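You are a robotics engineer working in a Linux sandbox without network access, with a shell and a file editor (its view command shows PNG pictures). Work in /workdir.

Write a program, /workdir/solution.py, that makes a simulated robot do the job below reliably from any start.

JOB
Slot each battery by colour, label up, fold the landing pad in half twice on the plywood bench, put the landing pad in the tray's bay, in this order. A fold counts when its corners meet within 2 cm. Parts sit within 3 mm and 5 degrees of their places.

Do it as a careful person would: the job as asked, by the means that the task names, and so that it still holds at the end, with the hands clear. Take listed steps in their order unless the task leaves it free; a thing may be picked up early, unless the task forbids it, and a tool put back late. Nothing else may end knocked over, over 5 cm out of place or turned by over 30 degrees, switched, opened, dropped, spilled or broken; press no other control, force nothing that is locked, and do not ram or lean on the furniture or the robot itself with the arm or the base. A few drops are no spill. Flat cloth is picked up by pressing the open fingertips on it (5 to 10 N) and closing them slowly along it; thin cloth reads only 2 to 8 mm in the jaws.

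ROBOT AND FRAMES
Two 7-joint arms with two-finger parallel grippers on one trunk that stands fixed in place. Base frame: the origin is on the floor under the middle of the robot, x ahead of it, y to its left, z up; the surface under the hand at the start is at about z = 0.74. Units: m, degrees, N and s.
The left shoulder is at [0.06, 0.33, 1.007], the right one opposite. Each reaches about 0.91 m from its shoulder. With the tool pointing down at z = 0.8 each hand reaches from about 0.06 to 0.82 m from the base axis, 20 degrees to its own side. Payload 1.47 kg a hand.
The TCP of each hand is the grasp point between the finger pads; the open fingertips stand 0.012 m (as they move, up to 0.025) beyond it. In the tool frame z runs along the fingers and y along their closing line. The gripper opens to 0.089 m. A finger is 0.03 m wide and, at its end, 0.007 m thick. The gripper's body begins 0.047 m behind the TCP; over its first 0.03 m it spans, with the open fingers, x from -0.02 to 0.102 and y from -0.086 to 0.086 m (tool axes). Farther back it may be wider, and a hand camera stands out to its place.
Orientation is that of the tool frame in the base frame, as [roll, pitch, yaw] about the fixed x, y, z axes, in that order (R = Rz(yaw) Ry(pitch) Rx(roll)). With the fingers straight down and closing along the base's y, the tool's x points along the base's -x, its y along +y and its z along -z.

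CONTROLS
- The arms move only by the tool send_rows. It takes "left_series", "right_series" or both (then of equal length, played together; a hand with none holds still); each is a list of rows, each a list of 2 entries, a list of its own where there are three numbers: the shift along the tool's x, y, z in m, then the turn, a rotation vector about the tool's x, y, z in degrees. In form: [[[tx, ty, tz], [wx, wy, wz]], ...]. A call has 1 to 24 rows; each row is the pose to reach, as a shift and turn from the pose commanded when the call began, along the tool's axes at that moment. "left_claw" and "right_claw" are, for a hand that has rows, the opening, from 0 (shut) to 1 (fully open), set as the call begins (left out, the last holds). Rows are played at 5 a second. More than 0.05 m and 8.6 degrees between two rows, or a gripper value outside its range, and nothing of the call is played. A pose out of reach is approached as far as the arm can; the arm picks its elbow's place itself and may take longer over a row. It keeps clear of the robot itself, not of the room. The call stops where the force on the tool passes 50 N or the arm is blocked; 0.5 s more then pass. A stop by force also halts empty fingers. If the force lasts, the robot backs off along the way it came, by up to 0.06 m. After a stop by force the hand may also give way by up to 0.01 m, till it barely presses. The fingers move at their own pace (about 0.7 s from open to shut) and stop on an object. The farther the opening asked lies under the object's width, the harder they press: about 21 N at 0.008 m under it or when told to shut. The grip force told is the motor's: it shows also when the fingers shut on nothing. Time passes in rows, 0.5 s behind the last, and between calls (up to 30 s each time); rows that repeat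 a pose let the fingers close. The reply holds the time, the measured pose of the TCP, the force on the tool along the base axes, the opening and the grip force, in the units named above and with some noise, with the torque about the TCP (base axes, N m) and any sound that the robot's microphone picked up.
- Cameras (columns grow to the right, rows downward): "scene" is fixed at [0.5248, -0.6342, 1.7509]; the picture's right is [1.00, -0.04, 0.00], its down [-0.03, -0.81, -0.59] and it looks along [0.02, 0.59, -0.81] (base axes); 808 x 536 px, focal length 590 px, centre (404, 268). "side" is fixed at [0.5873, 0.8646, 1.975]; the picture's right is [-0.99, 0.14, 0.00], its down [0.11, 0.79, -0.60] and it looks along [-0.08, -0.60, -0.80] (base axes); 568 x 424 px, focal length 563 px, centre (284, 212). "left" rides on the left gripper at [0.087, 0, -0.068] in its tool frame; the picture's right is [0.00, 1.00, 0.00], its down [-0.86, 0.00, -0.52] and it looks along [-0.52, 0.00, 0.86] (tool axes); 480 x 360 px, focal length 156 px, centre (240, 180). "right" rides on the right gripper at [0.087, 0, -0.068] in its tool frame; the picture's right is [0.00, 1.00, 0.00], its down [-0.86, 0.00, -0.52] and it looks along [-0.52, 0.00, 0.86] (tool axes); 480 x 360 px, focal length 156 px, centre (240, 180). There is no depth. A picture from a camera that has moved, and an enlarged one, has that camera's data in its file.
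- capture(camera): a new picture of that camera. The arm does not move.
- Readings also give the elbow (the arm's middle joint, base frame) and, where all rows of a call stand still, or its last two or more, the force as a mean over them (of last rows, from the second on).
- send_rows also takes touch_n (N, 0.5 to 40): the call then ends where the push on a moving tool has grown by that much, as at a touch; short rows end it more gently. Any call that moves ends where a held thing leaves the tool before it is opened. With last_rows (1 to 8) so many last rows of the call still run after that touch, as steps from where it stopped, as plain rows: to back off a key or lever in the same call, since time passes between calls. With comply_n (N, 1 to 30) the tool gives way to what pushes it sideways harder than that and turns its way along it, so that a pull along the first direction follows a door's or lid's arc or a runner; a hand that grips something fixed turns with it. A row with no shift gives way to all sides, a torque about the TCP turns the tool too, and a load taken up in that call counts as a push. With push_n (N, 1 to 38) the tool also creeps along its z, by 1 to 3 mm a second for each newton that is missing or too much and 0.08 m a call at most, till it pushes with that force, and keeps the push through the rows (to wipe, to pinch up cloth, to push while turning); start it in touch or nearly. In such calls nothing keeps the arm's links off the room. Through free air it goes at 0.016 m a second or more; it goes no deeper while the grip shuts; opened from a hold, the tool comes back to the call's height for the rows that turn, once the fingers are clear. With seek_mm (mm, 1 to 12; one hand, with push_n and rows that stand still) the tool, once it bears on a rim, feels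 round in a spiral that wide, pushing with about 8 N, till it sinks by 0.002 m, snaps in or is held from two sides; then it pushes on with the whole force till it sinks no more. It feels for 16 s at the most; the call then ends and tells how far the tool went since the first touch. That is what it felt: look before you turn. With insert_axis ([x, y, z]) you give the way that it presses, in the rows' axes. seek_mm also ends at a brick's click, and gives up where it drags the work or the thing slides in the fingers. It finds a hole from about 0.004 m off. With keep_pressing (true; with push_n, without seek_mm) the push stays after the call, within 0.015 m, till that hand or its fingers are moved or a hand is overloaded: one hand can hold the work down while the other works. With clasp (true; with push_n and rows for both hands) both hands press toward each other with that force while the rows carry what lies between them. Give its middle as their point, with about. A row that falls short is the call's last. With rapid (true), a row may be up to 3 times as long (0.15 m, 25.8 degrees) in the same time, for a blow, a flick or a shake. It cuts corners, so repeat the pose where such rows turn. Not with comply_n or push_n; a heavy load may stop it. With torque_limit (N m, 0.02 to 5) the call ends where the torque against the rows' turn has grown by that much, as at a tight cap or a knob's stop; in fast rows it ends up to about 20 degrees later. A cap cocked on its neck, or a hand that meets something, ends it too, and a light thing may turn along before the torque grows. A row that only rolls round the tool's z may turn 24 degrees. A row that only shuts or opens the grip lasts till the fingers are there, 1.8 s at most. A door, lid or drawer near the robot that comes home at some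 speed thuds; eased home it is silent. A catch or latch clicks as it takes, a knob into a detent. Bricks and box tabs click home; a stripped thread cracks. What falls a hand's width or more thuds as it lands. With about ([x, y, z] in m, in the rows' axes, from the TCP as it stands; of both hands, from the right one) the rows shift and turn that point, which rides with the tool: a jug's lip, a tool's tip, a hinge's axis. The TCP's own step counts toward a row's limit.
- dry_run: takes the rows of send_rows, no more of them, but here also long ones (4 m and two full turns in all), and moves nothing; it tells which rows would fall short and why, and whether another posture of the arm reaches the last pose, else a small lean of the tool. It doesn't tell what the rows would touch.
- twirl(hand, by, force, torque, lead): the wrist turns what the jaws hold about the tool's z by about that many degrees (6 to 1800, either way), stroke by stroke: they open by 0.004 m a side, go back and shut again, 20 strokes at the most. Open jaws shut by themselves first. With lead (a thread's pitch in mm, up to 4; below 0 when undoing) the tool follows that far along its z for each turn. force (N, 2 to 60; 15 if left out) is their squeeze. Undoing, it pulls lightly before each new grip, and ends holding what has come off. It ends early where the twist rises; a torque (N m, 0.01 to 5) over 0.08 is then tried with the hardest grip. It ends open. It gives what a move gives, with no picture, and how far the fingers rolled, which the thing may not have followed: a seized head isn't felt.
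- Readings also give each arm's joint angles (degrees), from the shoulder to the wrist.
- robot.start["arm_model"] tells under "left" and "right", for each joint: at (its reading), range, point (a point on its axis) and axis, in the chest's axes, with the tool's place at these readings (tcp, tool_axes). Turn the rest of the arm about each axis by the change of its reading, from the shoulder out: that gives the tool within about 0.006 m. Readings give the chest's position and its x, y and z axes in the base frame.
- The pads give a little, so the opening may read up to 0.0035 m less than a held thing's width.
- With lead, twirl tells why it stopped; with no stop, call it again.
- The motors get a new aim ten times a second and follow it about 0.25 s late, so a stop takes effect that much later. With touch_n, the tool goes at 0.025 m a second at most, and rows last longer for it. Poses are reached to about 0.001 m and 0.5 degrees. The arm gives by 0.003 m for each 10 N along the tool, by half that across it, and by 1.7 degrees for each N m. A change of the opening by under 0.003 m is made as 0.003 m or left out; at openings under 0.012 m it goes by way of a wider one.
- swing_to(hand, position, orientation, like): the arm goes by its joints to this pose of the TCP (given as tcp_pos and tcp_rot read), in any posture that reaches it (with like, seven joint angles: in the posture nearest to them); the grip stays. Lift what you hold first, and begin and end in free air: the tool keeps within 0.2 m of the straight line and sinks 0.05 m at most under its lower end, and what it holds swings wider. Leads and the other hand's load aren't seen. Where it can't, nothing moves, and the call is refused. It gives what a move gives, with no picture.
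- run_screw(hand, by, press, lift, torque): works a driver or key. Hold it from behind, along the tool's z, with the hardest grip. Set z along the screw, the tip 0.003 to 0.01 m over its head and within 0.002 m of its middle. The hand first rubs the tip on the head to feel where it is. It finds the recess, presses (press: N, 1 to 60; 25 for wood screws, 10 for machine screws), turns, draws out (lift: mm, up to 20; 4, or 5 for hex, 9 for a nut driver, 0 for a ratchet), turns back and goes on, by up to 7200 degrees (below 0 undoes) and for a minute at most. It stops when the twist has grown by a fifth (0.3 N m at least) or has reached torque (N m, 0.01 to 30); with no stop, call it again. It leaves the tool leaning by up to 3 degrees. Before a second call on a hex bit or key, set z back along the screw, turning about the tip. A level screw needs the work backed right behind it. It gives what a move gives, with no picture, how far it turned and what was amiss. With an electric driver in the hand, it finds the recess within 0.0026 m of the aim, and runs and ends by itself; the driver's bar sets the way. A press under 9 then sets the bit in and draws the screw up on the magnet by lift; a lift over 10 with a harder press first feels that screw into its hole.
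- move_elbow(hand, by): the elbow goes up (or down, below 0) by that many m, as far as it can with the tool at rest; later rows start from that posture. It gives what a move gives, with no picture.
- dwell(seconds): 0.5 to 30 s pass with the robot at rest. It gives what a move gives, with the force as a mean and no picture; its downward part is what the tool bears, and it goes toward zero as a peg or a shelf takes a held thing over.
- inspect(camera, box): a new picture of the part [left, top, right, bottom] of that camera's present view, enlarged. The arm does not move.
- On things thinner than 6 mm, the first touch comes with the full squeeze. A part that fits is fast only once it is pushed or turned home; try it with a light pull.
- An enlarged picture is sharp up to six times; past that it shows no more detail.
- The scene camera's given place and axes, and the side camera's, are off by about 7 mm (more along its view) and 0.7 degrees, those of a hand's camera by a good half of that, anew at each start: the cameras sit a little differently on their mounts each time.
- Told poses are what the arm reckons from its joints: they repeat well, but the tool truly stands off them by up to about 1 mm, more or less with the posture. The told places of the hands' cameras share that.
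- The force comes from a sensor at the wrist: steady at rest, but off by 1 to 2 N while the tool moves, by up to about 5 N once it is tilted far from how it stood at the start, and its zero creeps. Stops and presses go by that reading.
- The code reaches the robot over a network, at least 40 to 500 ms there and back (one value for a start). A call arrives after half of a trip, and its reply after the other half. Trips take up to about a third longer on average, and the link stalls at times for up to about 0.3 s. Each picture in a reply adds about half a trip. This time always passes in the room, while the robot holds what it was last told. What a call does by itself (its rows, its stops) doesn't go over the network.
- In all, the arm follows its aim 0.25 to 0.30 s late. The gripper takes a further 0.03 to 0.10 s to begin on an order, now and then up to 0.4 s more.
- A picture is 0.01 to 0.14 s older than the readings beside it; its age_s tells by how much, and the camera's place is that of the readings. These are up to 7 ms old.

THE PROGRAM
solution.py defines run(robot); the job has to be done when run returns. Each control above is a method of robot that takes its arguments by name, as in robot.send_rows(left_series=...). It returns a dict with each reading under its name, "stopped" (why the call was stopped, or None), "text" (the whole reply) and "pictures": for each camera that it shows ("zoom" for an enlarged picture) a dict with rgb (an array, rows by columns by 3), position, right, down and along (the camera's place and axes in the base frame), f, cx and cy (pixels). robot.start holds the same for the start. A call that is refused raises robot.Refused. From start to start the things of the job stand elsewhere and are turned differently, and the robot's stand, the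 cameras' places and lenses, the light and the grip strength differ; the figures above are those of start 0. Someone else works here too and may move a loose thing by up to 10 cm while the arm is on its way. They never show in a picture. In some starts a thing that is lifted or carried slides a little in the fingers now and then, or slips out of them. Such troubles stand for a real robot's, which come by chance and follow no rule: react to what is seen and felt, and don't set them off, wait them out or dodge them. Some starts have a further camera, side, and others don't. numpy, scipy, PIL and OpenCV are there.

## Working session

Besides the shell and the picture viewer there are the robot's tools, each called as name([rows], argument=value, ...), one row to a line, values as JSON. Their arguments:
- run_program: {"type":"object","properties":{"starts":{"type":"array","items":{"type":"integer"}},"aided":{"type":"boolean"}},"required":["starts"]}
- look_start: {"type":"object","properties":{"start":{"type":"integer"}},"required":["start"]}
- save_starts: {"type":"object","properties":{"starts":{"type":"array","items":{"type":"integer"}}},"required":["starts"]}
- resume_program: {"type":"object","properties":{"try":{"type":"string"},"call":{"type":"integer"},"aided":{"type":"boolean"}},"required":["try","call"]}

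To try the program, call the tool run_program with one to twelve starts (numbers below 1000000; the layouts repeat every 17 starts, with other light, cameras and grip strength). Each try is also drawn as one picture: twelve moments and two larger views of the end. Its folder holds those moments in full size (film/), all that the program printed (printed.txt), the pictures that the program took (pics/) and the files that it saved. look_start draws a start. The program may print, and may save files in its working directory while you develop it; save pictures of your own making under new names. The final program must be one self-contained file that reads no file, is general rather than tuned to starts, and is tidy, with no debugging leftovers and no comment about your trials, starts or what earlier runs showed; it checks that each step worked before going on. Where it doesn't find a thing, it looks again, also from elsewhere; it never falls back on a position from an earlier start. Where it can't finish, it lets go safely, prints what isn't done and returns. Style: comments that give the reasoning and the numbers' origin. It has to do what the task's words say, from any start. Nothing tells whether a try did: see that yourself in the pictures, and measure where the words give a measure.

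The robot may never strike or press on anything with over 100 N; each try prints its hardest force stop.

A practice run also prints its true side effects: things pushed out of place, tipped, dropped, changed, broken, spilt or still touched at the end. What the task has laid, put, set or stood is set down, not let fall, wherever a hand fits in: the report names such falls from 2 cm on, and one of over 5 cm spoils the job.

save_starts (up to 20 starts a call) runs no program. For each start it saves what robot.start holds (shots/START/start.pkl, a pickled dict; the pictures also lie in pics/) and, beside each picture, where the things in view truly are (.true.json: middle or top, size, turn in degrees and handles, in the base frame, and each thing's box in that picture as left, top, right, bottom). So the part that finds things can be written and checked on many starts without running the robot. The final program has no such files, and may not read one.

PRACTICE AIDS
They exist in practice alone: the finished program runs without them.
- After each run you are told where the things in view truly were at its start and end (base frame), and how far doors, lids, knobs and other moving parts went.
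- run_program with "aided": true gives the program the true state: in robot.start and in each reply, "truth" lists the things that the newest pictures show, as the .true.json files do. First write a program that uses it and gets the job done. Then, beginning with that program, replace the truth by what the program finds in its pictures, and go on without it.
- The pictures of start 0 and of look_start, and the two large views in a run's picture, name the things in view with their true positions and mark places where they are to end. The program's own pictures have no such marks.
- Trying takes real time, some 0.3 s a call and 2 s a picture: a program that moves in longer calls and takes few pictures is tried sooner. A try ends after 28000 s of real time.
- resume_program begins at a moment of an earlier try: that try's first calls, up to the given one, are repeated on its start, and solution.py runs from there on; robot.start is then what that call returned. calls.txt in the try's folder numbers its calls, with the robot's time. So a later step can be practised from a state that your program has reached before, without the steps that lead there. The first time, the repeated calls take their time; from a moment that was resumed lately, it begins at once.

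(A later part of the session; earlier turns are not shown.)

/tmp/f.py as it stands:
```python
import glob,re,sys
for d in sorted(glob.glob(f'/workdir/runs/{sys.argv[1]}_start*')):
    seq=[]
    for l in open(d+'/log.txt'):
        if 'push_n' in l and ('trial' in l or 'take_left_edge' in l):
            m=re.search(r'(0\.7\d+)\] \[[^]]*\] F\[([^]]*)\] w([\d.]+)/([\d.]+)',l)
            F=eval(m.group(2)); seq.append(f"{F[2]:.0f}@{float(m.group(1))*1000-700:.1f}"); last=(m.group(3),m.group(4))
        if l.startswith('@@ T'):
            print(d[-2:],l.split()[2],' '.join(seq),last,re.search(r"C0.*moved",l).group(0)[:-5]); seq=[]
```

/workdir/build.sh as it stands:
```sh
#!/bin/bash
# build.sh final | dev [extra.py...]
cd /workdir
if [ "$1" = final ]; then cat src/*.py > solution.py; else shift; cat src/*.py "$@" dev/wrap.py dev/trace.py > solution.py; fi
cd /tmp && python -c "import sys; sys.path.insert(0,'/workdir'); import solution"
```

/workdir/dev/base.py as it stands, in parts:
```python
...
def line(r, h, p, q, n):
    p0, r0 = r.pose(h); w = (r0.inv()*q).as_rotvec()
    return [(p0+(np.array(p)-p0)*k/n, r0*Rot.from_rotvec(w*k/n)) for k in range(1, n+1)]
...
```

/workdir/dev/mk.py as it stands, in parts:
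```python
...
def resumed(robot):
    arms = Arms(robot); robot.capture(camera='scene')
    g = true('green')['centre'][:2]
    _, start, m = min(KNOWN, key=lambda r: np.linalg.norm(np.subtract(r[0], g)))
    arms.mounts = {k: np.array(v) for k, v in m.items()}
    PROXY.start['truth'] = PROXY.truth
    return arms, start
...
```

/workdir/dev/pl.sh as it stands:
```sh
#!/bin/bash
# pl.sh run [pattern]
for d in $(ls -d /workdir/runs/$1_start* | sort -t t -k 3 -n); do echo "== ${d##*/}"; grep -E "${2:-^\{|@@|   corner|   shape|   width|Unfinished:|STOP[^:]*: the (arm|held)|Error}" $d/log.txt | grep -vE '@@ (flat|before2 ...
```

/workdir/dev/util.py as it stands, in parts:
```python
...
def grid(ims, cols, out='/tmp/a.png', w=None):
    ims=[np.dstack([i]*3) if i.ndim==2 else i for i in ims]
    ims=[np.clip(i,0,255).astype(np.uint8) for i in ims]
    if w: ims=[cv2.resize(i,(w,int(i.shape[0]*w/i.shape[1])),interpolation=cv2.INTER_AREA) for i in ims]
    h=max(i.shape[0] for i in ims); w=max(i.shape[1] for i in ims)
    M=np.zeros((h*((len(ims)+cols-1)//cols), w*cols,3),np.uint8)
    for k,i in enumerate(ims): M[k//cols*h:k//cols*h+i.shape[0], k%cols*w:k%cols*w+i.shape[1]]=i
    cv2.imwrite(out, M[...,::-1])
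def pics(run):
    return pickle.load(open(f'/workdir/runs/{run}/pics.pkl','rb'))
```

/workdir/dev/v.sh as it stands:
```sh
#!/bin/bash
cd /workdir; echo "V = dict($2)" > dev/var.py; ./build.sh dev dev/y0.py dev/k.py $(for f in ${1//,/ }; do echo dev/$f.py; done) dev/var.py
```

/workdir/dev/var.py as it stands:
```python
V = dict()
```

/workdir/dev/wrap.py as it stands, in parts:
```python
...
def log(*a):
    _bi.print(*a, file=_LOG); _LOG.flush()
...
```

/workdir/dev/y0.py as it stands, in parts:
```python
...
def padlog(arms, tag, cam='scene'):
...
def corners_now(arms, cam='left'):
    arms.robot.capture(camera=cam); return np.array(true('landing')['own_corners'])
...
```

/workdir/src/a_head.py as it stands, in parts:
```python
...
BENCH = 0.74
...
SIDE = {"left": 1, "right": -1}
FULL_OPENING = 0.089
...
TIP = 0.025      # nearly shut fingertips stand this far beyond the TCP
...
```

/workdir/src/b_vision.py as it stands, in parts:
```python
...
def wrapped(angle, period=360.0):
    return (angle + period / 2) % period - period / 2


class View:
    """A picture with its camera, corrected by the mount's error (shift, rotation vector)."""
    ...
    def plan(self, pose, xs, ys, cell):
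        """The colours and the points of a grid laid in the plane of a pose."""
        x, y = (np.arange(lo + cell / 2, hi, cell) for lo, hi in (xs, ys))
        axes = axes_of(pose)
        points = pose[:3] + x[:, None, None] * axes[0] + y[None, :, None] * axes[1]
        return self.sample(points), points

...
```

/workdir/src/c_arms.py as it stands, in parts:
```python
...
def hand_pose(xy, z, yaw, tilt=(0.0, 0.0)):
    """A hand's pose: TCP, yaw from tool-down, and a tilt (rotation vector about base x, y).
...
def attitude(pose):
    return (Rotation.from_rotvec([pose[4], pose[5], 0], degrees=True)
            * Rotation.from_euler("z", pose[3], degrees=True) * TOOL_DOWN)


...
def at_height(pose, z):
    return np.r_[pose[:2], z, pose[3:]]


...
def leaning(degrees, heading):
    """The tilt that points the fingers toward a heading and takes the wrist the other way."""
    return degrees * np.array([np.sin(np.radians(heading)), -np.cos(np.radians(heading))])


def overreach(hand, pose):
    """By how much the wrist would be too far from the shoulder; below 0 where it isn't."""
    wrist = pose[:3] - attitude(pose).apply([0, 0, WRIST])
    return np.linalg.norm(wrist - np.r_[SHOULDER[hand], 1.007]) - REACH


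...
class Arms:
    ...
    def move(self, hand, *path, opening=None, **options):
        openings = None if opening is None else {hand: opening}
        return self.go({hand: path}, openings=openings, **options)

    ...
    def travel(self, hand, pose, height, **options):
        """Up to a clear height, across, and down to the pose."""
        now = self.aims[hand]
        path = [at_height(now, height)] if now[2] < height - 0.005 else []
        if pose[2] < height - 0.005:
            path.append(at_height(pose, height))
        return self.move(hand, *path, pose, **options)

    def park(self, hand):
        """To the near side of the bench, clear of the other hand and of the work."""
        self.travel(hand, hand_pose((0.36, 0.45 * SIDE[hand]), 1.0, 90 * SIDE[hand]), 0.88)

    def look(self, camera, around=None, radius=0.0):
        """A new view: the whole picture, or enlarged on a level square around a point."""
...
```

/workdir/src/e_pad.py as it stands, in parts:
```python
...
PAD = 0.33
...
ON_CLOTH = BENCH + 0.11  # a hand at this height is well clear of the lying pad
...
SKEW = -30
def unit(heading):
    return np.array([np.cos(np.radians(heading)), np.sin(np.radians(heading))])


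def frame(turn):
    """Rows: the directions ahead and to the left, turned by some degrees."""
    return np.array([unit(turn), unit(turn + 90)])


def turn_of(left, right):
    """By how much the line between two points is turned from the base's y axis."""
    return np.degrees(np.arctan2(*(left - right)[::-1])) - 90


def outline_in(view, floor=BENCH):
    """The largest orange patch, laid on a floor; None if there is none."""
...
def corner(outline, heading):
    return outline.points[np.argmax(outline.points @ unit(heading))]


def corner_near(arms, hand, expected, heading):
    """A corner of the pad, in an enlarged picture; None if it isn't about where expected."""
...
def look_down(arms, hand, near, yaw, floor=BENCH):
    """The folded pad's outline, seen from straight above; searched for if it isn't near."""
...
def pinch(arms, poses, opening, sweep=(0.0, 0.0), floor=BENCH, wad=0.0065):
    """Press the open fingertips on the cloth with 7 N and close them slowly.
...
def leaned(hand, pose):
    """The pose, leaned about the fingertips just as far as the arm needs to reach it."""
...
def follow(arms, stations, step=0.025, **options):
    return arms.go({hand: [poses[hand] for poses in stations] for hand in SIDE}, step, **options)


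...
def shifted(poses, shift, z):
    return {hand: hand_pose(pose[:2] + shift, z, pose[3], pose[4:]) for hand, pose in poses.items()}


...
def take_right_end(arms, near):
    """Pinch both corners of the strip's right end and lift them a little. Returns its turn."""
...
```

```bash
cd /workdir && cat dev/util.py dev/show.py dev/zs.sh dev/z2.py; nproc
```

```text
import pickle, glob, numpy as np, cv2
np.set_printoptions(precision=4, suppress=True, linewidth=200)
def load(pat='011'):
    return {int(f.split('start')[1].split('/')[0]): pickle.load(open(f,'rb')) for f in sorted(glob.glob(f'/workdir/runs/{pat}_start*/data.pkl'))}
def truth(D, name):
    for T in [D['start']['truth']]+[d['truth'] for d in D['data']]:
        for t in T:
            if t['name']==name: return t
def grid(ims, cols, out='/tmp/a.png', w=None):
    ims=[np.dstack([i]*3) if i.ndim==2 else i for i in ims]
    ims=[np.clip(i,0,255).astype(np.uint8) for i in ims]
    if w: ims=[cv2.resize(i,(w,int(i.shape[0]*w/i.shape[1])),interpolation=cv2.INTER_AREA) for i in ims]
    h=max(i.shape[0] for i in ims); w=max(i.shape[1] for i in ims)
    M=np.zeros((h*((len(ims)+cols-1)//cols), w*cols,3),np.uint8)
    for k,i in enumerate(ims): M[k//cols*h:k//cols*h+i.shape[0], k%cols*w:k%cols*w+i.shape[1]]=i
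    cv2.imwrite(out, M[...,::-1])
def pics(run):
    return pickle.load(open(f'/workdir/runs/{run}/pics.pkl','rb'))
import sys; sys.path.insert(0,'/workdir/dev')
from util import *
# show.py cols run:n,n,n run:n ...
ims=[]
for a in sys.argv[2:]:
    r,ns=a.split(':'); P=pickle.load(open(f'/workdir/runs/{r}/pics.pkl','rb'))
    for n in (sorted(P) if ns=='all' else map(int,ns.split(','))):
        im=P[n]['pic']['rgb'].copy(); im=cv2.resize(im,(480,int(480*im.shape[0]/im.shape[1])),interpolation=cv2.INTER_AREA); cv2.putText(im,f'{r} #{n}',(3,14),0,0.45,(0,255,255)); ims.append(im)
grid(ims,int(sys.argv[1]))
#!/bin/bash
# zs.sh run cols: show all enlarged pictures of a run
cd /workdir; d=$(ls -d runs/$1*); d=${d##*/}
python dev/show.py ${2:-4} $d:$(grep inspect runs/$d/log.txt | grep -E "${3:-.}" | sed -E 's/#([0-9]+).*/\1/' | paste -sd,)
def side_view(arms, xy, hand='left', r=0.04):
    """look at a point on the hem from the robot's side, at a low angle"""
    d, n = frame(SKEW)
    pose = hand_pose(xy - 0.02 * d, 0.80, SKEW, leaning(32, SKEW))
    arms.travel(hand, pose, 0.84, opening=FULL_OPENING)
    arms.look(hand, np.r_[xy, 0.748], r)
def DEV(robot):
    arms, start = resumed(robot)
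    C = corners_now(arms); d, n = frame(SKEW)
    side_view(arms, C[2, :2] + 0.015 * n, r=0.035)
    arms.look('left', np.r_[C[2, :2] + 0.085 * n, 0.748], 0.09)
    arms.look('left', np.r_[C[2, :2] + 0.15 * n, 0.748], 0.035)
    padlog(arms, 'seen')
    # iron outward
    pose = hand_pose(C[2, :2] + 0.014 * d + 0.06 * n, BENCH + TIP + 0.008, SKEW)
    arms.travel('left', at_height(pose, 0.8), 0.84, opening=0); arms.move('left', pose, step=0.01)
    arms.move('left', pose + np.r_[-0.09 * n, np.zeros(4)], step=0.008)
    padlog(arms, 'ironed')
    side_view(arms, C[2, :2] + 0.015 * n, r=0.035)
    arms.look('left', np.r_[C[2, :2] + 0.085 * n, 0.748], 0.09)
    arms.look('left', np.r_[C[2, :2] + 0.15 * n, 0.748], 0.035)
    padlog(arms, 'seen')
2
```

```bash
cd /workdir && W=130 dev/pl.sh 042 '@@ (fold|take_r|drape|before_pat|take_sp)|   width [0-9]' | grep -A14 -E "start(18|23|27|31|33)" | cut -c1-110 | sed -E 's/ open.*//' | head -80
```

```text
== 042_start18
   width 0.0032 0.004
@@ drape C1-C2 [170,12,105] C0-C3 [169,2,102] C3-C2 [0,334,0] C2 [268,-53,741] pairs 200 197
@@ fold_toward_robot C1-C2 [7,6,5] C0-C3 [11,4,0] C3-C2 [13,335,0] C2 [256,-50,741] pairs 10 11
   width 0.0092 0.006
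@@ take_right_end C1-C2 [5,1,3] C0-C3 [7,3,0] C3-C2 [4,293,-47] C2 [276,-24,788] pairs 6 8
@@ drape C1-C2 [5,-1,3] C0-C3 [-12,8,7] C3-C2 [-6,-154,-101] C2 [357,103,844] pairs 6 16
@@ fold_to_right C1 [1,-3,3] C0 [-6,10,2] C3 [9,3,0] C2 [266,-25,741] MAX 17
   width 0.0075
   width 0.0064
   width 0.0056
   width 0.0072
   width 0.0133
   width 0.0081
== 042_start21
--
== 042_start23
   width 0.002 0.0048
@@ drape C1-C2 [163,17,106] C0-C3 [168,-5,110] C3-C2 [-5,334,0] C2 [268,-59,741] pairs 196 201
@@ fold_toward_robot C1-C2 [3,7,5] C0-C3 [13,-3,14] C3-C2 [4,336,0] C2 [259,-56,741] pairs 9 19
   width 0.0092 0.0051
@@ take_right_end C1-C2 [4,-2,7] C0-C3 [9,-3,14] C3-C2 [-1,289,-43] C2 [280,-26,784] pairs 8 17
@@ drape C1-C2 [4,-2,7] C0-C3 [-20,15,-1] C3-C2 [0,-160,-98] C2 [360,101,840] pairs 8 25
@@ fold_to_right C1 [1,-13,9] C0 [-26,19,0] C3 [-5,6,0] C2 [281,-46,741] MAX 43
   width 0.0109
   width 0.0041
   width 0.0054
   width 0.0037
   width 0.0044
   width 0.0041
== 042_start26
--
== 042_start27
   width 0.0031 0.0037
@@ drape C1-C2 [166,14,105] C0-C3 [170,5,102] C3-C2 [-5,334,0] C2 [265,-58,741] pairs 197 199
@@ fold_toward_robot C1-C2 [5,1,1] C0-C3 [6,1,2] C3-C2 [8,335,0] C2 [254,-53,741] pairs 5 7
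   width 0.0105 0.0037
   width 0.0041 0.0044
@@ take_right_end C1-C2 [-4,0,3] C0-C3 [-6,-1,0] C3-C2 [-6,283,-45] C2 [271,-34,786] pairs 5 6
@@ drape C1-C2 [-3,-1,3] C0-C3 [-20,16,10] C3-C2 [32,-170,-102] C2 [346,96,843] pairs 4 28
@@ fold_to_right C1 [-1,-2,0] C0 [-33,28,10] C3 [-16,8,0] C2 [291,-77,741] MAX 45
== 042_start31
   width 0.0036 0.0036
@@ drape C1-C2 [171,11,102] C0-C3 [171,0,102] C3-C2 [0,336,0] C2 [262,-54,741] pairs 199 199
@@ fold_toward_robot C1-C2 [9,4,1] C0-C3 [9,2,1] C3-C2 [14,337,0] C2 [250,-50,741] pairs 10 10
   width 0.0044 0.004
@@ take_right_end C1-C2 [2,0,3] C0-C3 [6,1,0] C3-C2 [4,291,-45] C2 [270,-20,786] pairs 4 6
@@ drape C1-C2 [1,0,3] C0-C3 [-10,6,4] C3-C2 [-1,-153,-99] C2 [353,105,843] pairs 3 12
@@ fold_to_right C1 [0,0,3] C0 [-6,12,0] C3 [7,6,0] C2 [267,-29,741] MAX 14
   width 0.006
   width 0.0056
   width 0.0076
   width 0.0072
   width 0.0104
   width 0.0068
== 042_start33
   width 0.0038 0.0035
@@ drape C1-C2 [170,8,102] C0-C3 [168,-8,111] C3-C2 [0,335,0] C2 [264,-54,741] pairs 198 202
@@ fold_toward_robot C1-C2 [6,2,1] C0-C3 [12,-6,15] C3-C2 [15,336,0] C2 [252,-49,741] pairs 6 20
   width 0.0046 0.0046
@@ take_right_end C1-C2 [0,0,3] C0-C3 [9,-3,13] C3-C2 [6,288,-45] C2 [273,-19,786] pairs 3 16
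@@ drape C1-C2 [1,-1,3] C0-C3 [-8,7,-2] C3-C2 [3,-153,-100] C2 [356,105,843] pairs 3 11
@@ fold_to_right C1 [2,-1,2] C0 [-14,17,0] C3 [-6,12,0] C2 [280,-42,741] MAX 25
   width 0.0101
   width 0.0038
@@ take_spine C1 [4,3,4] C0 [-14,10,0] C3 [-5,12,3] C2 [295,-4,741] MAX 20
@@ before_pat C1 [6,-1,-1] C0 [-2,-7,-3] C3 [1,9,3] C2 [631,-499,748] MAX 17
```

```bash
cd /workdir && cat > dev/a1.py <<'E'
W2, OUT1, RT, RZ, RW, IRON = 0.04, 0.005, 25, 0.014, 0.028, 0.008
LA = (-0.004, 0.03)
def tipped(xy, z_tips, yaw, tilt):
    pose = hand_pose(xy, 0, yaw, tilt)
    pose[:3] = np.r_[xy, z_tips] - attitude(pose).apply([0, 0, TIP])
    return pose
def astride_l(hem_corner, turn, along, z, span=0.135):
    x, y = frame(turn)
    first, tilt = hem_corner + 0.014 * x + along * y, leaning(3, turn - 90)
    return {"left": hand_pose(first, z, turn, tilt), "right": hand_pose(first + span * x, z, turn - 180, tilt)}
def take_left_end(arms, near):
    arms.travel("right", hand_pose(near + 0.22 * unit(SKEW - 30), 0.9, SKEW - 180), ON_CLOTH)
    strip = look_down(arms, "left", near, SKEW)
    near, turn = strip.middle, SKEW + wrapped(strip.turn - SKEW, 90)
    corners = [corner(strip, turn + 135), corner(strip, turn + 45)]
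    poses = astride_l(corners[0], turn, -0.015, 0.83)
    arms.move("left", poses["left"], opening=W2)
    arms.move("right", at_height(poses["right"], 0.86), poses["right"], opening=W2)
    corners = [corner_near(arms, hand, expected, turn + 90 + 45 * SIDE[hand]) for hand, expected in zip(SIDE, corners)]
    turn = turn_of(*corners) - 90
    poses = astride_l(corners[0], turn, OUT1 - W2 / 2, 0.79, np.linalg.norm(np.subtract(*corners)) - 0.028)
    y = unit(turn + 90)
    follow(arms, [poses])
    pinch(arms, poses, W2)
    follow(arms, [shifted(poses, -0.02 * y, 0.815)], 0.015)
    jaws(arms)
    padlog(arms, 'taken')
    return strip._replace(turn=SKEW + wrapped(strip.turn - SKEW, 90))
def jaws(arms, hand='left'):
    p = arms.pose(hand)
    arms.look(hand, p[:3] + attitude(p).apply([0.015, 0, 0.018]), 0.028)
def direct(arms, near):
    strip = take_left_end(arms, near)
    x, y = frame(strip.turn)
    poses, target = dict(arms.aims), corner(strip, strip.turn - 135)
    def station(to_go, z, lean=0):
        shift = target + (0.014 + LA[0]) * x + (LA[1] + to_go) * y - poses["left"][:2]
        return {h: tipped(p[:2] + shift, BENCH + z, p[3], leaning(lean, strip.turn + 90)) for h, p in poses.items()}
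    way = (poses["left"][:2] - station(0, 0)["left"][:2]) @ y
    follow(arms, [station(way - 0.025, 0.09), station(way / 2, 0.11)])
    seen = corner_near(arms, "left", target, strip.turn - 135)
    target = target if seen is None else seen
    follow(arms, [station(0.05, 0.08, RT / 2), station(0, 0.03, RT)])
    follow(arms, [station(0, RZ, RT)], 0.008)
    jaws(arms); padlog(arms, 'landed')
    up = RW / 2 * np.sin(np.radians(RT))
    follow(arms, [station(0, RZ + up / 2, RT), station(0, RZ + up, RT), station(0, RZ + up, RT)], openings=dict.fromkeys(SIDE, RW))
    jaws(arms)
    follow(arms, [station(-0.03, RZ + up + 0.02, RT), station(-0.04, 0.07, 0)], 0.012)
    padlog(arms, 'released')
    arms.travel("right", hand_pose(target + 0.3 * x, 0.9, SKEW - 180), ON_CLOTH)
    side_view(arms, target + 0.015 * y)
    pose = hand_pose(target + 0.014 * x + 0.06 * y, BENCH + TIP + IRON, strip.turn)
    arms.travel('left', at_height(pose, 0.8), 0.82, opening=0); arms.move('left', pose, step=0.01)
    arms.move('left', pose + np.r_[-0.09 * y, np.zeros(4)], step=0.008)
    padlog(arms, 'ironed')
    side_view(arms, target + 0.015 * y)
    return target + PAD / 4 * (x + y)
def side_view(arms, xy, hand='left', r=0.035):
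    d, n = frame(SKEW)
    arms.travel(hand, hand_pose(xy - 0.02 * d, 0.80, SKEW, leaning(32, SKEW)), 0.82, opening=FULL_OPENING)
    arms.look(hand, np.r_[xy, 0.748], r)
def DEV(robot):
    globals().update(V)
    arms, start = resumed(robot)
    C = corners_now(arms)
    direct(arms, C[:, :2].mean(axis=0) + PAD / 4 * unit(SKEW))
E
dev/v.sh a1 ""; grep -n "take_right_end\|look_down" runs/042_start31/log.txt | head -3; sed -n 30,35p runs/042_start31/calls.txt | cut -c1-100
```

```text
39:#34 53.5  [take_right_end<fold_to_right] {} r: [0.5307, -0.1425, 0.8981] [179.9, 0.3, -30.0] F[-0.6, -0.2, 0.2] w0.0352/0.2  
40:#35 56.9  [look_down<take_right_end<fold_to_right] {'left_claw': 1.0} l: [0.4449, 0.0353, 1.0016] [179.9, 0.1, 150.3] F[-0.5, 0.1, -0.2] w0.0888/0.0  
41:#36 capture {'camera': 'left'} [look<look_down<take_right_end<fold_to_right<pad_only]
30 46.7 s send_rows
31 48.4 s send_rows
32 49.9 s send_rows
33 50.1 s capture
34 53.5 s send_rows
35 56.9 s send_rows
```

resume_program(try="042_start31", call=32, aided=true)

```text
start 31: the program ran to its end; ended at 105 s after 46 calls; force stops 0; side effects: none; picture: runs/044_start31/film.png
truly, at the start (base frame, m): green flight pack middle [0.667, -0.139, 0.756], turned -65.0 degrees; pink flight pack middle [0.577, -0.002, 0.756], turned -84.0 degrees; white flight pack middle [0.567, -0.124, 0.756], turned -118.0 degrees; blue flight pack middle [0.652, -0.018, 0.756], turned -95.0 degrees; landing pad middle [0.6, 0.225, 0.741], its own corners [[0.468, 0.414, 0.741], [0.416, 0.091, 0.741], [0.743, 0.043, 0.741], [0.661, 0.239, 0.741]], 88% lying open; plywood bench top [0.625, -0.275, 0.74], turned -90.0 degrees; tray's bay top [0.714, -0.4, 0.744], turned -90.0 degrees; grey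 field tray middle [0.67, -0.4, 0.758], turned -90.0 degrees
truly, at the end (base frame, m): green flight pack middle [0.667, -0.139, 0.756], turned -65.0 degrees; pink flight pack middle [0.577, -0.002, 0.756], turned -84.0 degrees; white flight pack middle [0.567, -0.124, 0.756], turned -118.0 degrees; blue flight pack middle [0.652, -0.018, 0.756], turned -95.0 degrees; landing pad middle [0.351, -0.036, 0.746], its own corners [[0.229, -0.04, 0.748], [0.26, -0.032, 0.741], [0.257, -0.04, 0.741], [0.227, -0.089, 0.751]], 29% lying open; plywood bench top [0.625, -0.275, 0.74], turned -90.0 degrees; tray's bay top [0.714, -0.4, 0.744], turned -90.0 degrees; grey field tray middle [0.67, -0.4, 0.758], turned -90.0 degrees
```

```bash
cd /workdir && W=130 dev/pl.sh 044; dev/zs.sh 044 3 'jaws|side_view'
```

```text
== 044_start31
   width 0.0036 0.0036
@@ taken C1-C2 [6,8,1] C0-C3 [3,1,3] C3-C2 [11,287,44] C2 [257,-40,741] pairs 10 4 open 0.45
@@ landed C1 [0,8,1] C0 [2,31,15] C3 [-2,33,12] C2 [257,-40,741] MAX 35 open 0.25 top 0.769
@@ released C1 [-1,9,1] C0 [-5,-6,13] C3 [-1,13,17] C2 [257,-40,741] MAX 22 open 0.26 top 0.768
@@ ironed C1 [-1,8,0] C0 [-8,-16,6] C3 [-3,-36,8] C2 [257,-40,741] MAX 46 open 0.28 top 0.771
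```

View /tmp/a.png

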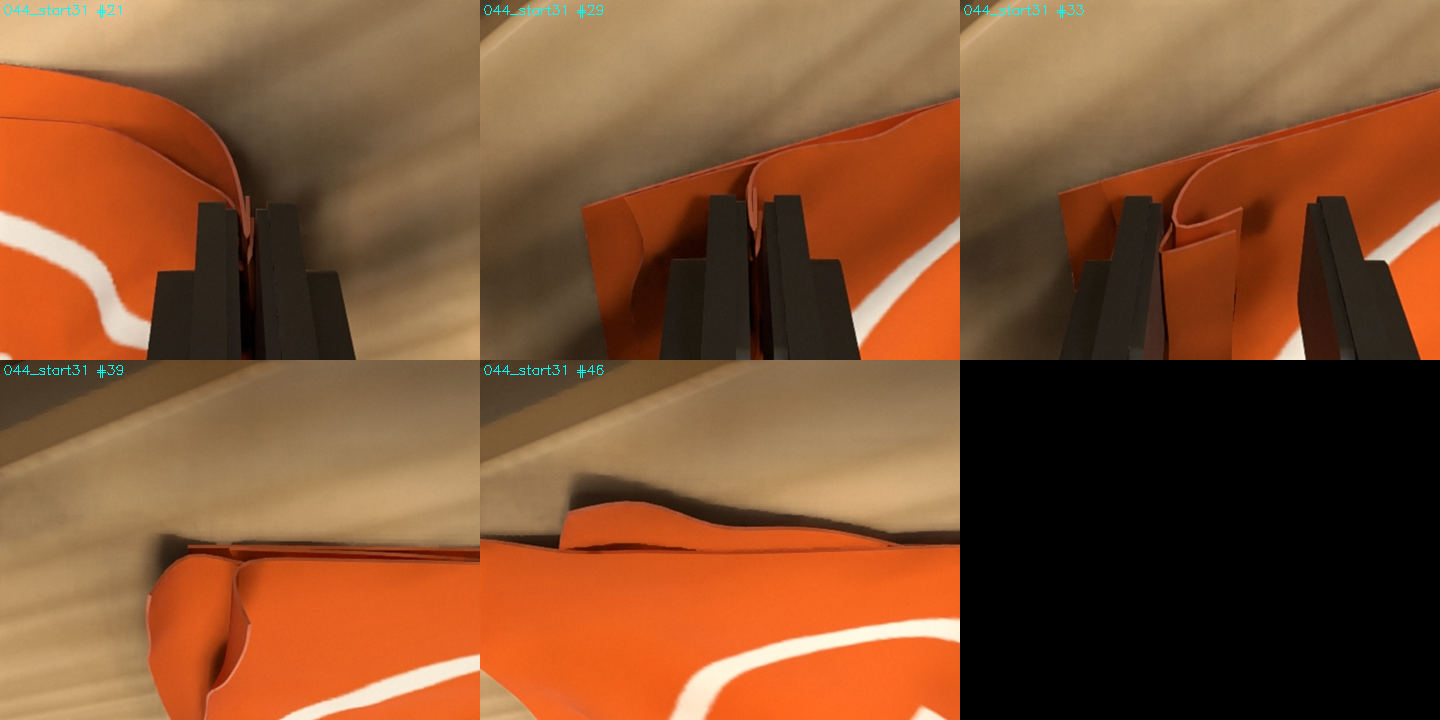

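```bash
cd /workdir && python - <<'E'
s=open('dev/a1.py').read()
s=s.replace("LA = (-0.004, 0.03)","LA = (-0.004, 0.03); IN2 = 0.05; DOIRON = False")
s=s.replace("hem_corner + 0.014 * x + along * y","hem_corner + IN2 * x + along * y").replace("first + span * x","first + (span + 0.014 - IN2) * x").replace("(0.014 + LA[0])","(IN2 + LA[0])")
s=s.replace("    pose = hand_pose(target + 0.014 * x + 0.06 * y","    if not DOIRON: return target + PAD / 4 * (x + y)\n    pose = hand_pose(target + 0.014 * x + 0.06 * y")
s=s.replace("0.018]), 0.028)","0.018]), 0.04)")
open('dev/a1.py','w').write(s)
E
dev/v.sh a1 ""
```

```text
(no output)
```

resume_program(try="042_start31", call=32, aided=true)

```text
start 31: the program ran to its end; ended at 93 s after 39 calls; force stops 0; side effects: none; picture: runs/045_start31/film.png
truly, at the start (base frame, m): green flight pack middle [0.667, -0.139, 0.756], turned -65.0 degrees; pink flight pack middle [0.577, -0.002, 0.756], turned -84.0 degrees; white flight pack middle [0.567, -0.124, 0.756], turned -118.0 degrees; blue flight pack middle [0.652, -0.018, 0.756], turned -95.0 degrees; landing pad middle [0.6, 0.225, 0.741], its own corners [[0.468, 0.414, 0.741], [0.416, 0.091, 0.741], [0.743, 0.043, 0.741], [0.661, 0.239, 0.741]], 88% lying open; plywood bench top [0.625, -0.275, 0.74], turned -90.0 degrees; tray's bay top [0.714, -0.4, 0.744], turned -90.0 degrees; grey field tray middle [0.67, -0.4, 0.758], turned -90.0 degrees
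truly, at the end (base frame, m): green flight pack middle [0.667, -0.139, 0.756], turned -65.0 degrees; pink flight pack middle [0.577, -0.002, 0.756], turned -84.0 degrees; white flight pack middle [0.567, -0.124, 0.756], turned -118.0 degrees; blue flight pack middle [0.652, -0.018, 0.756], turned -95.0 degrees; landing pad middle [0.409, 0.048, 0.742], its own corners [[0.44, 0.232, 0.742], [0.26, -0.051, 0.742], [0.25, -0.05, 0.741], [0.431, 0.235, 0.741]], 51% lying open; plywood bench top [0.625, -0.275, 0.74], turned -90.0 degrees; tray's bay top [0.714, -0.4, 0.744], turned -90.0 degrees; grey field tray middle [0.67, -0.4, 0.758], turned -90.0 degrees
```

```bash
cd /workdir && W=130 dev/pl.sh 045; dev/zs.sh 045 4 'jaws|side_view'
```

```text
== 045_start31
#13 67.3  [pinch<pinch<take_left_end<direct<DEV] {left_claw: 0.45,right_claw: 0.45} l: [0.4585,0.1953,0.7851] [-176.7,1.4,147.0] F
#18 74.4  [press<pinch<pinch<take_left_end<direct<DEV] {push_n: 7,left_claw: 0.0,right_claw: 0.0} l: [0.4598,0.1936,0.7695] [-176.
   width 0.0 0.0
@@ taken C1-C2 [9,4,1] C0-C3 [9,2,1] C3-C2 [14,337,0] C2 [250,-50,741] pairs 10 10 open 0.51
@@ landed C1-C2 [9,4,1] C0-C3 [9,2,1] C3-C2 [14,337,0] C2 [250,-50,741] pairs 10 10 open 0.51
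@@ released C1-C2 [9,4,1] C0-C3 [9,2,1] C3-C2 [14,337,0] C2 [250,-50,741] pairs 10 10 open 0.51
```

View /tmp/a.png

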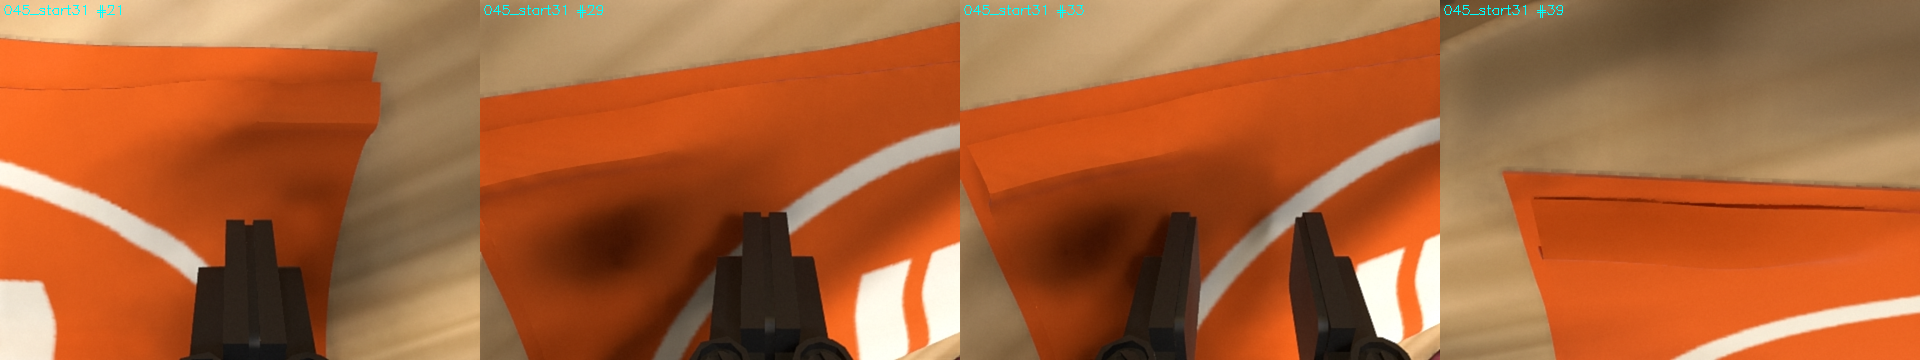

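```bash
cd /workdir && grep -E "^#(10|11|12|13|18) " runs/045_start31/log.txt | sed -E 's/\[[a-zA-Z_<]*\]//' | cut -c1-330
```

```text
#10 capture {'camera': 'right'} 
#11 inspect {'camera': 'right', 'box': [138, 92, 295, 210]} 
#12 66.5   {} l: [0.4587, 0.1956, 0.7848] [-176.7, 0.8, 147.0] F[-13.1, 10.1, -7.1] w0.04/0.1 r: [0.549, 0.1379, 0.7919] [177.0, 1.4, -33.3] F[12.9, -9.3, 7.4] w0.04/0.0  
#13 67.3   {'left_claw': 0.45, 'right_claw': 0.45} l: [0.4585, 0.1953, 0.7851] [-176.7, 1.4, 147.0] F[-0.9, -0.5, -0.3] w0.04/0.0 r: [0.5481, 0.1391, 0.792] [177.1, 2.1, -33.3] F[-0.1, 0.3, 0.2] w0.04/0.1 STOP row 1 (left hand): the arm was blocked (hand on the other arm);  
#18 74.4   {'push_n': 7, 'left_claw': 0.0, 'right_claw': 0.0} l: [0.4598, 0.1936, 0.7695] [-176.9, 3.0, 147.0] F[-1.4, 0.2, -0.2] w0.0/18.4 r: [0.549, 0.1369, 0.7772] [177.1, 2.2, -33.2] F[0.2, -0.6, 0.2] w0.0/17.4 STOP row 3 (right hand): the arm was blocked (hand on the other arm); 
```

```bash
cd /workdir && cat > dev/a2.py <<'E'
W2, OUT1, RT, RZ, RW, TILT = 0.04, 0.005, 25, 0.014, 0.028, 3
LA = (-0.004, 0.03); IN2 = 0.065; HIGH = 0.11
def tipped(xy, z_tips, yaw, tilt):
    pose = hand_pose(xy, 0, yaw, tilt)
    pose[:3] = np.r_[xy, z_tips] - attitude(pose).apply([0, 0, TIP])
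    return pose
def jaws(arms, hand='left'):
    p = arms.pose(hand)
    arms.look(hand, p[:3] + attitude(p).apply([0.02, 0, 0.018]), 0.06)
def direct(arms, near):
    arms.park('right')
    strip = look_down(arms, "left", near, SKEW)
    turn = SKEW + wrapped(strip.turn - SKEW, 90); x, y = frame(turn)
    hem, target = corner(strip, turn + 135), corner(strip, turn - 135)
    arms.move("left", hand_pose(hem + IN2 * x - 0.015 * y, 0.83, turn), opening=W2)
    close = outline_in(arms.look('left', np.r_[hem + 0.04 * x, BENCH], 0.07))
    along = corner(close, turn + 135) @ x + IN2
    edge = (close.points[np.abs(close.points @ x - along) < 0.015] @ y).max()
    pose = hand_pose(along * x + (edge + OUT1 - W2 / 2) * y, 0.79, turn, leaning(TILT, turn - 90))
    arms.move('left', pose)
    pinch(arms, {'left': pose}, W2)
    arms.move('left', hand_pose(pose[:2] - 0.02 * y, 0.815, turn), step=0.015)
    jaws(arms); padlog(arms, 'taken')
    def station(to_go, z, lean=0):
        return tipped(target + (IN2 + LA[0]) * x + (LA[1] + to_go) * y, BENCH + z, turn, leaning(lean, turn + 90))
    way = (pose[:2] - station(0, 0)[:2]) @ y
    arms.move('left', station(way - 0.025, HIGH - 0.02), station(way / 2, HIGH), step=0.025)
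    seen = corner_near(arms, "left", target, turn - 135)
    target = target if seen is None else seen
    arms.move('left', station(0.05, 0.08, RT / 2), station(0, 0.03, RT), step=0.025)
    arms.move('left', station(0, RZ, RT), step=0.008)
    jaws(arms); padlog(arms, 'landed')
    up = RW / 2 * np.sin(np.radians(RT))
    arms.move('left', station(0, RZ + up / 2, RT), station(0, RZ + up, RT), station(0, RZ + up, RT), opening=RW)
    arms.move('left', station(-0.03, RZ + up + 0.02, RT), station(-0.04, 0.07, 0), step=0.012)
    padlog(arms, 'released')
    side_view(arms, target + 0.05 * y + 0.03 * x, r=0.07)
    return target + PAD / 4 * (x + y)
def side_view(arms, xy, hand='left', r=0.035):
    d, n = frame(SKEW)
    arms.travel(hand, hand_pose(xy - 0.03 * d, 0.82, SKEW, leaning(25, SKEW)), 0.83, opening=FULL_OPENING)
    arms.look(hand, np.r_[xy, 0.748], r)
def DEV(robot):
    globals().update(V)
    arms, start = resumed(robot)
    C = corners_now(arms)
    direct(arms, C[:, :2].mean(axis=0) + PAD / 4 * unit(SKEW))
E
dev/v.sh a2 ""
```

```text
(no output)
```

resume_program(try="042_start31", call=32, aided=true)

```text
start 31: the program ran to its end; ended at 86 s after 33 calls; force stops 0; side effects: none; picture: runs/046_start31/film.png
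truly, at the start (base frame, m): green flight pack middle [0.667, -0.139, 0.756], turned -65.0 degrees; pink flight pack middle [0.577, -0.002, 0.756], turned -84.0 degrees; white flight pack middle [0.567, -0.124, 0.756], turned -118.0 degrees; blue flight pack middle [0.652, -0.018, 0.756], turned -95.0 degrees; landing pad middle [0.6, 0.225, 0.741], its own corners [[0.468, 0.414, 0.741], [0.416, 0.091, 0.741], [0.743, 0.043, 0.741], [0.661, 0.239, 0.741]], 88% lying open; plywood bench top [0.625, -0.275, 0.74], turned -90.0 degrees; tray's bay top [0.714, -0.4, 0.744], turned -90.0 degrees; grey field tray middle [0.67, -0.4, 0.758], turned -90.0 degrees
truly, at the end (base frame, m): green flight pack middle [0.667, -0.139, 0.756], turned -65.0 degrees; pink flight pack middle [0.577, -0.002, 0.756], turned -84.0 degrees; white flight pack middle [0.567, -0.124, 0.756], turned -118.0 degrees; blue flight pack middle [0.652, -0.018, 0.756], turned -95.0 degrees; landing pad middle [0.375, 0.013, 0.745], its own corners [[0.263, -0.061, 0.749], [0.26, -0.036, 0.742], [0.255, -0.041, 0.741], [0.338, 0.167, 0.744]], 36% lying open; plywood bench top [0.625, -0.275, 0.74], turned -90.0 degrees; tray's bay top [0.714, -0.4, 0.744], turned -90.0 degrees; grey field tray middle [0.67, -0.4, 0.758], turned -90.0 degrees
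```

```bash
cd /workdir && W=130 dev/pl.sh 046; dev/zs.sh 046 3 'jaws|side_view'
```

```text
== 046_start31
   width 0.002
@@ taken C1-C2 [7,5,1] C0-C3 [8,-16,61] C3-C2 [25,332,0] C2 [255,-41,741] pairs 9 64 open 0.5
@@ landed C1-C2 [3,6,1] C0-C3 [39,-206,24] C3-C2 [-32,222,3] C2 [255,-41,741] pairs 7 211 open 0.35
@@ released C1-C2 [2,7,1] C0-C3 [49,-235,5] C3-C2 [-32,222,3] C2 [255,-41,741] pairs 7 240 open 0.36
```

View /tmp/a.png

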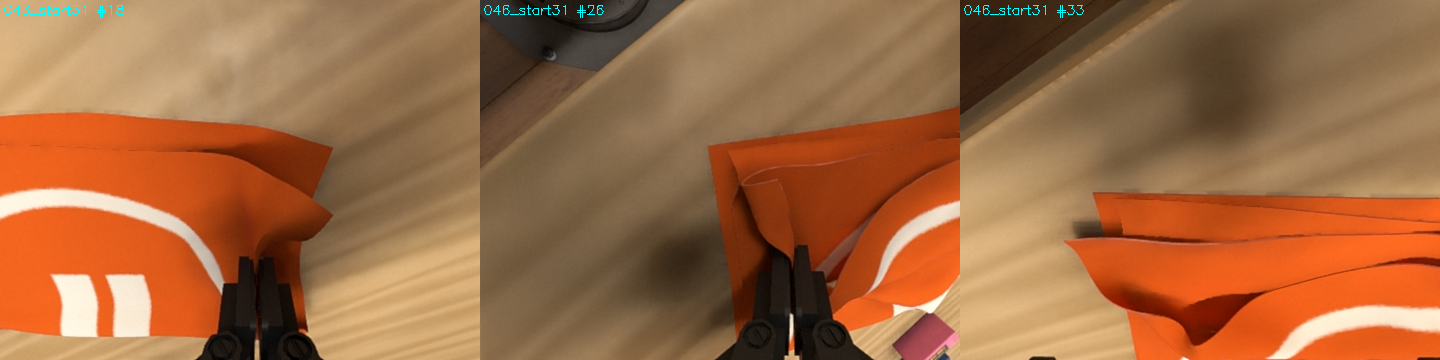

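```bash
cd /workdir && cat > /tmp/m.py <<'E'
import sys; sys.path.insert(0,'/workdir/dev'); sys.path.insert(0,'/workdir')
from util import *
import importlib.util
src=open('/workdir/src/a_head.py').read()+open('/workdir/src/b_vision.py').read()
exec(src)
ims=[]
for run,n,c in (('045_start31',21,(0.44,0.232)),('045_start31',29,(0.26,-0.05)),('045_start31',39,(0.26,-0.05))):
    v=View(pics(run)[n]['pic'],np.array([-0.0037,-0.0007,0.0004,-0.0938,-0.1683,-0.1658]),np.ones(3))
    rgb,_=v.plan(np.r_[c,0.744,-30,0],(-0.02,0.06),(-0.07,0.02) if c[1]>0 else (-0.02,0.07),0.0002)
    g=np.nan_to_num(rgb[...,0]); g=cv2.GaussianBlur(g,(0,0),2)
    d=np.clip(128+25*np.gradient(g,axis=0)*3,0,255)
    im=np.dstack([d]*3).astype(np.uint8).copy()
    for k in range(0,80,5): cv2.line(im,(0,k*5),(12 if k%10 else 25,k*5),(255,0,0))
    ims.append(im)
grid(ims,3)
E
python /tmp/m.py
```

```text
(no output)
```

View /tmp/a.png

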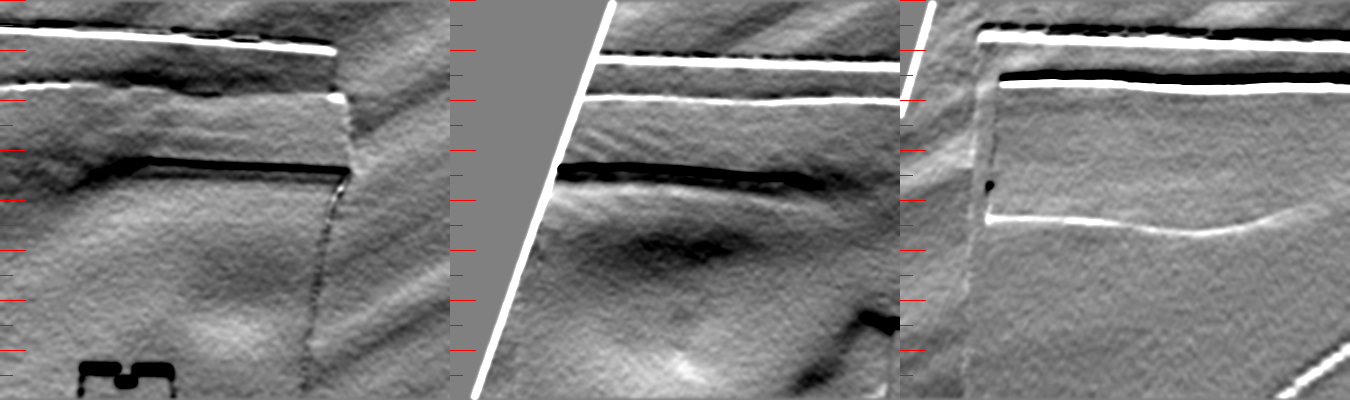

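```bash
cd /workdir && dev/v.sh a2 "OUT1=-0.009, W2=0.037, TILT=0"
```

```text
(no output)
```

resume_program(try="042_start31", call=32, aided=true)

```text
start 31: the program ran to its end; ended at 90 s after 32 calls; force stops 0; side effects: none; picture: runs/047_start31/film.png
truly, at the start (base frame, m): green flight pack middle [0.667, -0.139, 0.756], turned -65.0 degrees; pink flight pack middle [0.577, -0.002, 0.756], turned -84.0 degrees; white flight pack middle [0.567, -0.124, 0.756], turned -118.0 degrees; blue flight pack middle [0.652, -0.018, 0.756], turned -95.0 degrees; landing pad middle [0.6, 0.225, 0.741], its own corners [[0.468, 0.414, 0.741], [0.416, 0.091, 0.741], [0.743, 0.043, 0.741], [0.661, 0.239, 0.741]], 88% lying open; plywood bench top [0.625, -0.275, 0.74], turned -90.0 degrees; tray's bay top [0.714, -0.4, 0.744], turned -90.0 degrees; grey field tray middle [0.67, -0.4, 0.758], turned -90.0 degrees
truly, at the end (base frame, m): green flight pack middle [0.667, -0.139, 0.756], turned -65.0 degrees; pink flight pack middle [0.577, -0.002, 0.756], turned -84.0 degrees; white flight pack middle [0.567, -0.124, 0.756], turned -118.0 degrees; blue flight pack middle [0.652, -0.018, 0.756], turned -95.0 degrees; landing pad middle [0.371, 0.009, 0.745], its own corners [[0.293, -0.009, 0.761], [0.258, -0.035, 0.742], [0.254, -0.044, 0.741], [0.342, 0.171, 0.741]], 34% lying open; plywood bench top [0.625, -0.275, 0.74], turned -90.0 degrees; tray's bay top [0.714, -0.4, 0.744], turned -90.0 degrees; grey field tray middle [0.67, -0.4, 0.758], turned -90.0 degrees
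```

```bash
cd /workdir && W=130 dev/pl.sh 047; dev/zs.sh 047 3 'jaws|side_view'; grep press runs/047*/log.txt | grep -oE 'w[0-9.]+/[0-9.]+' | paste -sd' '
```

```text
== 047_start31
   width 0.0024
@@ taken C1-C2 [4,8,1] C0-C3 [13,-19,43] C3-C2 [18,333,0] C2 [254,-44,741] pairs 9 49 open 0.5
@@ landed C1-C2 [0,10,1] C0-C3 [37,-174,14] C3-C2 [-30,230,0] C2 [254,-44,741] pairs 10 178 open 0.34
@@ released C1-C2 [-1,10,1] C0-C3 [48,-180,20] C3-C2 [-31,230,0] C2 [254,-44,741] pairs 10 188 open 0.34
w0.0372/0.7 w0.026/1.1 w0.0144/1.3 w0.0024/3.8
```

View /tmp/a.png

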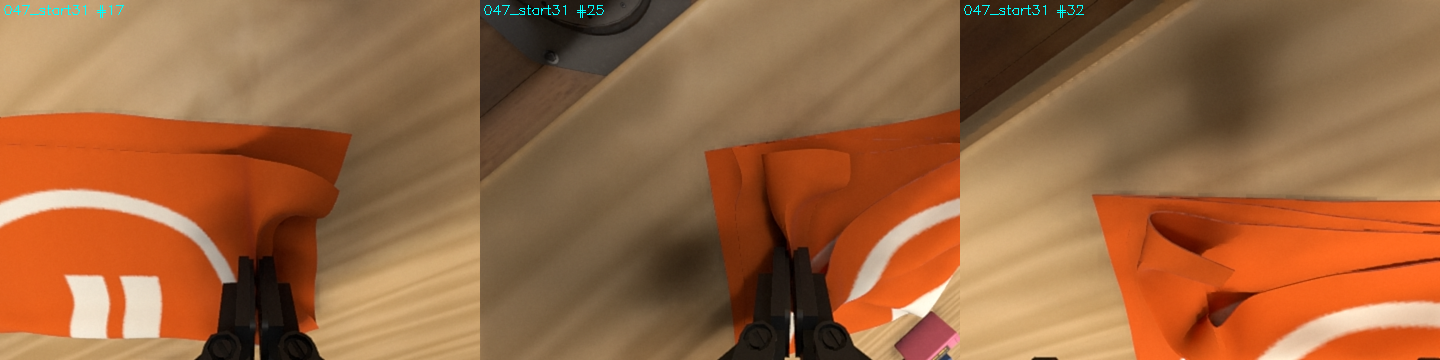

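```bash
cd /workdir && cat > dev/a3.py <<'E'
def pair(arms, tag, pic=False):
    C = corners_now(arms, 'scene')
    r = lambda v: (1000 * np.r_[frame(SKEW) @ v[:2], v[2]]).round().astype(int).tolist()
    log('@@', tag, 'C0-C3', r(C[0] - C[3]), 'C3-hand', r(C[3] - arms.pose('left')[:3]), 'z', C[3, 2], 'C1-C2', r(C[1] - C[2]))
    if pic: arms.look('scene', (C[0] + C[3]) / 2 + np.r_[0.07 * unit(SKEW), 0.05], 0.12)
def DEV(robot):
    globals().update(V)
    arms, start = resumed(robot)
    C = corners_now(arms)
    turn = take_right_end(arms, C[:, :2].mean(axis=0) + PAD / 4 * unit(SKEW))
    poses, (x, y) = dict(arms.aims), frame(turn)
    def station(left, z):
        raised = shifted(poses, (left - 0.03) * y, z)
        return {hand: pose if overreach(hand, pose) < 0 else leaned(hand, pose) for hand, pose in raised.items()}
    for name, path in PATHS.items():
        for place in path:
            follow(arms, [station(*place[:2])], 0.025)
            if len(place) > 2: pair(arms, f'{name} {place[:2]}', place[2])
PATHS = dict(low=[(0.1, 0.95, 0), (0.0, 1.02, 0), (-0.03, 1.06, 1), (0.05, 1.06, 1), (0.11, 1.04, 1), (0.29, 0.855), (0.23, 0.875), (0.18, 0.87, 0)],
             std=[(0.1, 0.95), (-0.03, 1.12, 1), (-0.01, 1.09, 0), (0.05, 1.0625, 1), (0.11, 1.035, 1), (0.29, 0.855), (0.23, 0.875), (0.18, 0.87, 0)])
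E
dev/v.sh a3 ""
```

```text
(no output)
```

resume_program(try="042_start31", call=32, aided=true)

```text
start 31: the program ran to its end; ended at 110 s after 60 calls; force stops 0; side effects: landing pad is still touched; picture: runs/048_start31/film.png
truly, at the start (base frame, m): green flight pack middle [0.667, -0.139, 0.756], turned -65.0 degrees; pink flight pack middle [0.577, -0.002, 0.756], turned -84.0 degrees; white flight pack middle [0.567, -0.124, 0.756], turned -118.0 degrees; blue flight pack middle [0.652, -0.018, 0.756], turned -95.0 degrees; landing pad middle [0.6, 0.225, 0.741], its own corners [[0.468, 0.414, 0.741], [0.416, 0.091, 0.741], [0.743, 0.043, 0.741], [0.661, 0.239, 0.741]], 88% lying open; plywood bench top [0.625, -0.275, 0.74], turned -90.0 degrees; tray's bay top [0.714, -0.4, 0.744], turned -90.0 degrees; grey field tray middle [0.67, -0.4, 0.758], turned -90.0 degrees
truly, at the end (base frame, m): green flight pack middle [0.667, -0.139, 0.756], turned -65.0 degrees; pink flight pack middle [0.577, -0.002, 0.756], turned -84.0 degrees; white flight pack middle [0.567, -0.124, 0.756], turned -118.0 degrees; blue flight pack middle [0.652, -0.018, 0.756], turned -95.0 degrees; landing pad middle [0.41, 0.049, 0.769], its own corners [[0.272, -0.007, 0.747], [0.353, 0.104, 0.846], [0.351, 0.106, 0.844], [0.28, -0.02, 0.744]], 31% lying open; plywood bench top [0.625, -0.275, 0.74], turned -90.0 degrees; tray's bay top [0.714, -0.4, 0.744], turned -90.0 degrees
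```

```bash
cd /workdir && W=130 dev/pl.sh 048; dev/zs.sh 048 3 'pair'
```

```text
== 048_start31
   shape [0.4091 0.049 ] [0.1713 0.3439] -32.8 0.977 True
   width 0.0044 0.004
   width left_behind False 0.0044
@@ take_right_end C1-C2 [3,-1,2] C0-C3 [6,1,0] C3-C2 [11,291,-45] C2 [269,-19,786] pairs 3 6 open 0.45
@@ low (0.1,0.95) C0-C3 [6,1,0] C3-hand [-11,202,-206] z 0.741 C1-C2 [3,-1,2]
@@ low (0.0,1.02) C0-C3 [4,3,0] C3-hand [-26,90,-277] z 0.741 C1-C2 [4,0,3]
@@ low (-0.03,1.06) C0-C3 [1,18,0] C3-hand [-22,26,-317] z 0.741 C1-C2 [4,0,2]
@@ low (0.05,1.06) C0-C3 [-2,18,0] C3-hand [-25,-54,-317] z 0.741 C1-C2 [3,-1,3]
@@ low (0.11,1.04) C0-C3 [-7,9,0] C3-hand [-22,-61,-297] z 0.741 C1-C2 [4,0,2]
@@ low (0.18,0.87) C0-C3 [-9,8,3] C3-hand [-24,-131,-126] z 0.743 C1-C2 [3,-1,2]
@@ std (-0.03,1.12) C0-C3 [2,15,2] C3-hand [-16,6,-339] z 0.78 C1-C2 [4,0,2]
@@ std (-0.01,1.09) C0-C3 [0,10,3] C3-hand [-16,9,-339] z 0.75 C1-C2 [3,-1,2]
@@ std (0.05,1.0625) C0-C3 [-11,11,0] C3-hand [-13,-44,-321] z 0.741 C1-C2 [4,0,3]
@@ std (0.11,1.035) C0-C3 [-13,8,0] C3-hand [-9,-83,-292] z 0.742 C1-C2 [2,0,3]
@@ std (0.18,0.87) C0-C3 [-13,7,3] C3-hand [-15,-143,-125] z 0.744 C1-C2 [2,0,2]
```

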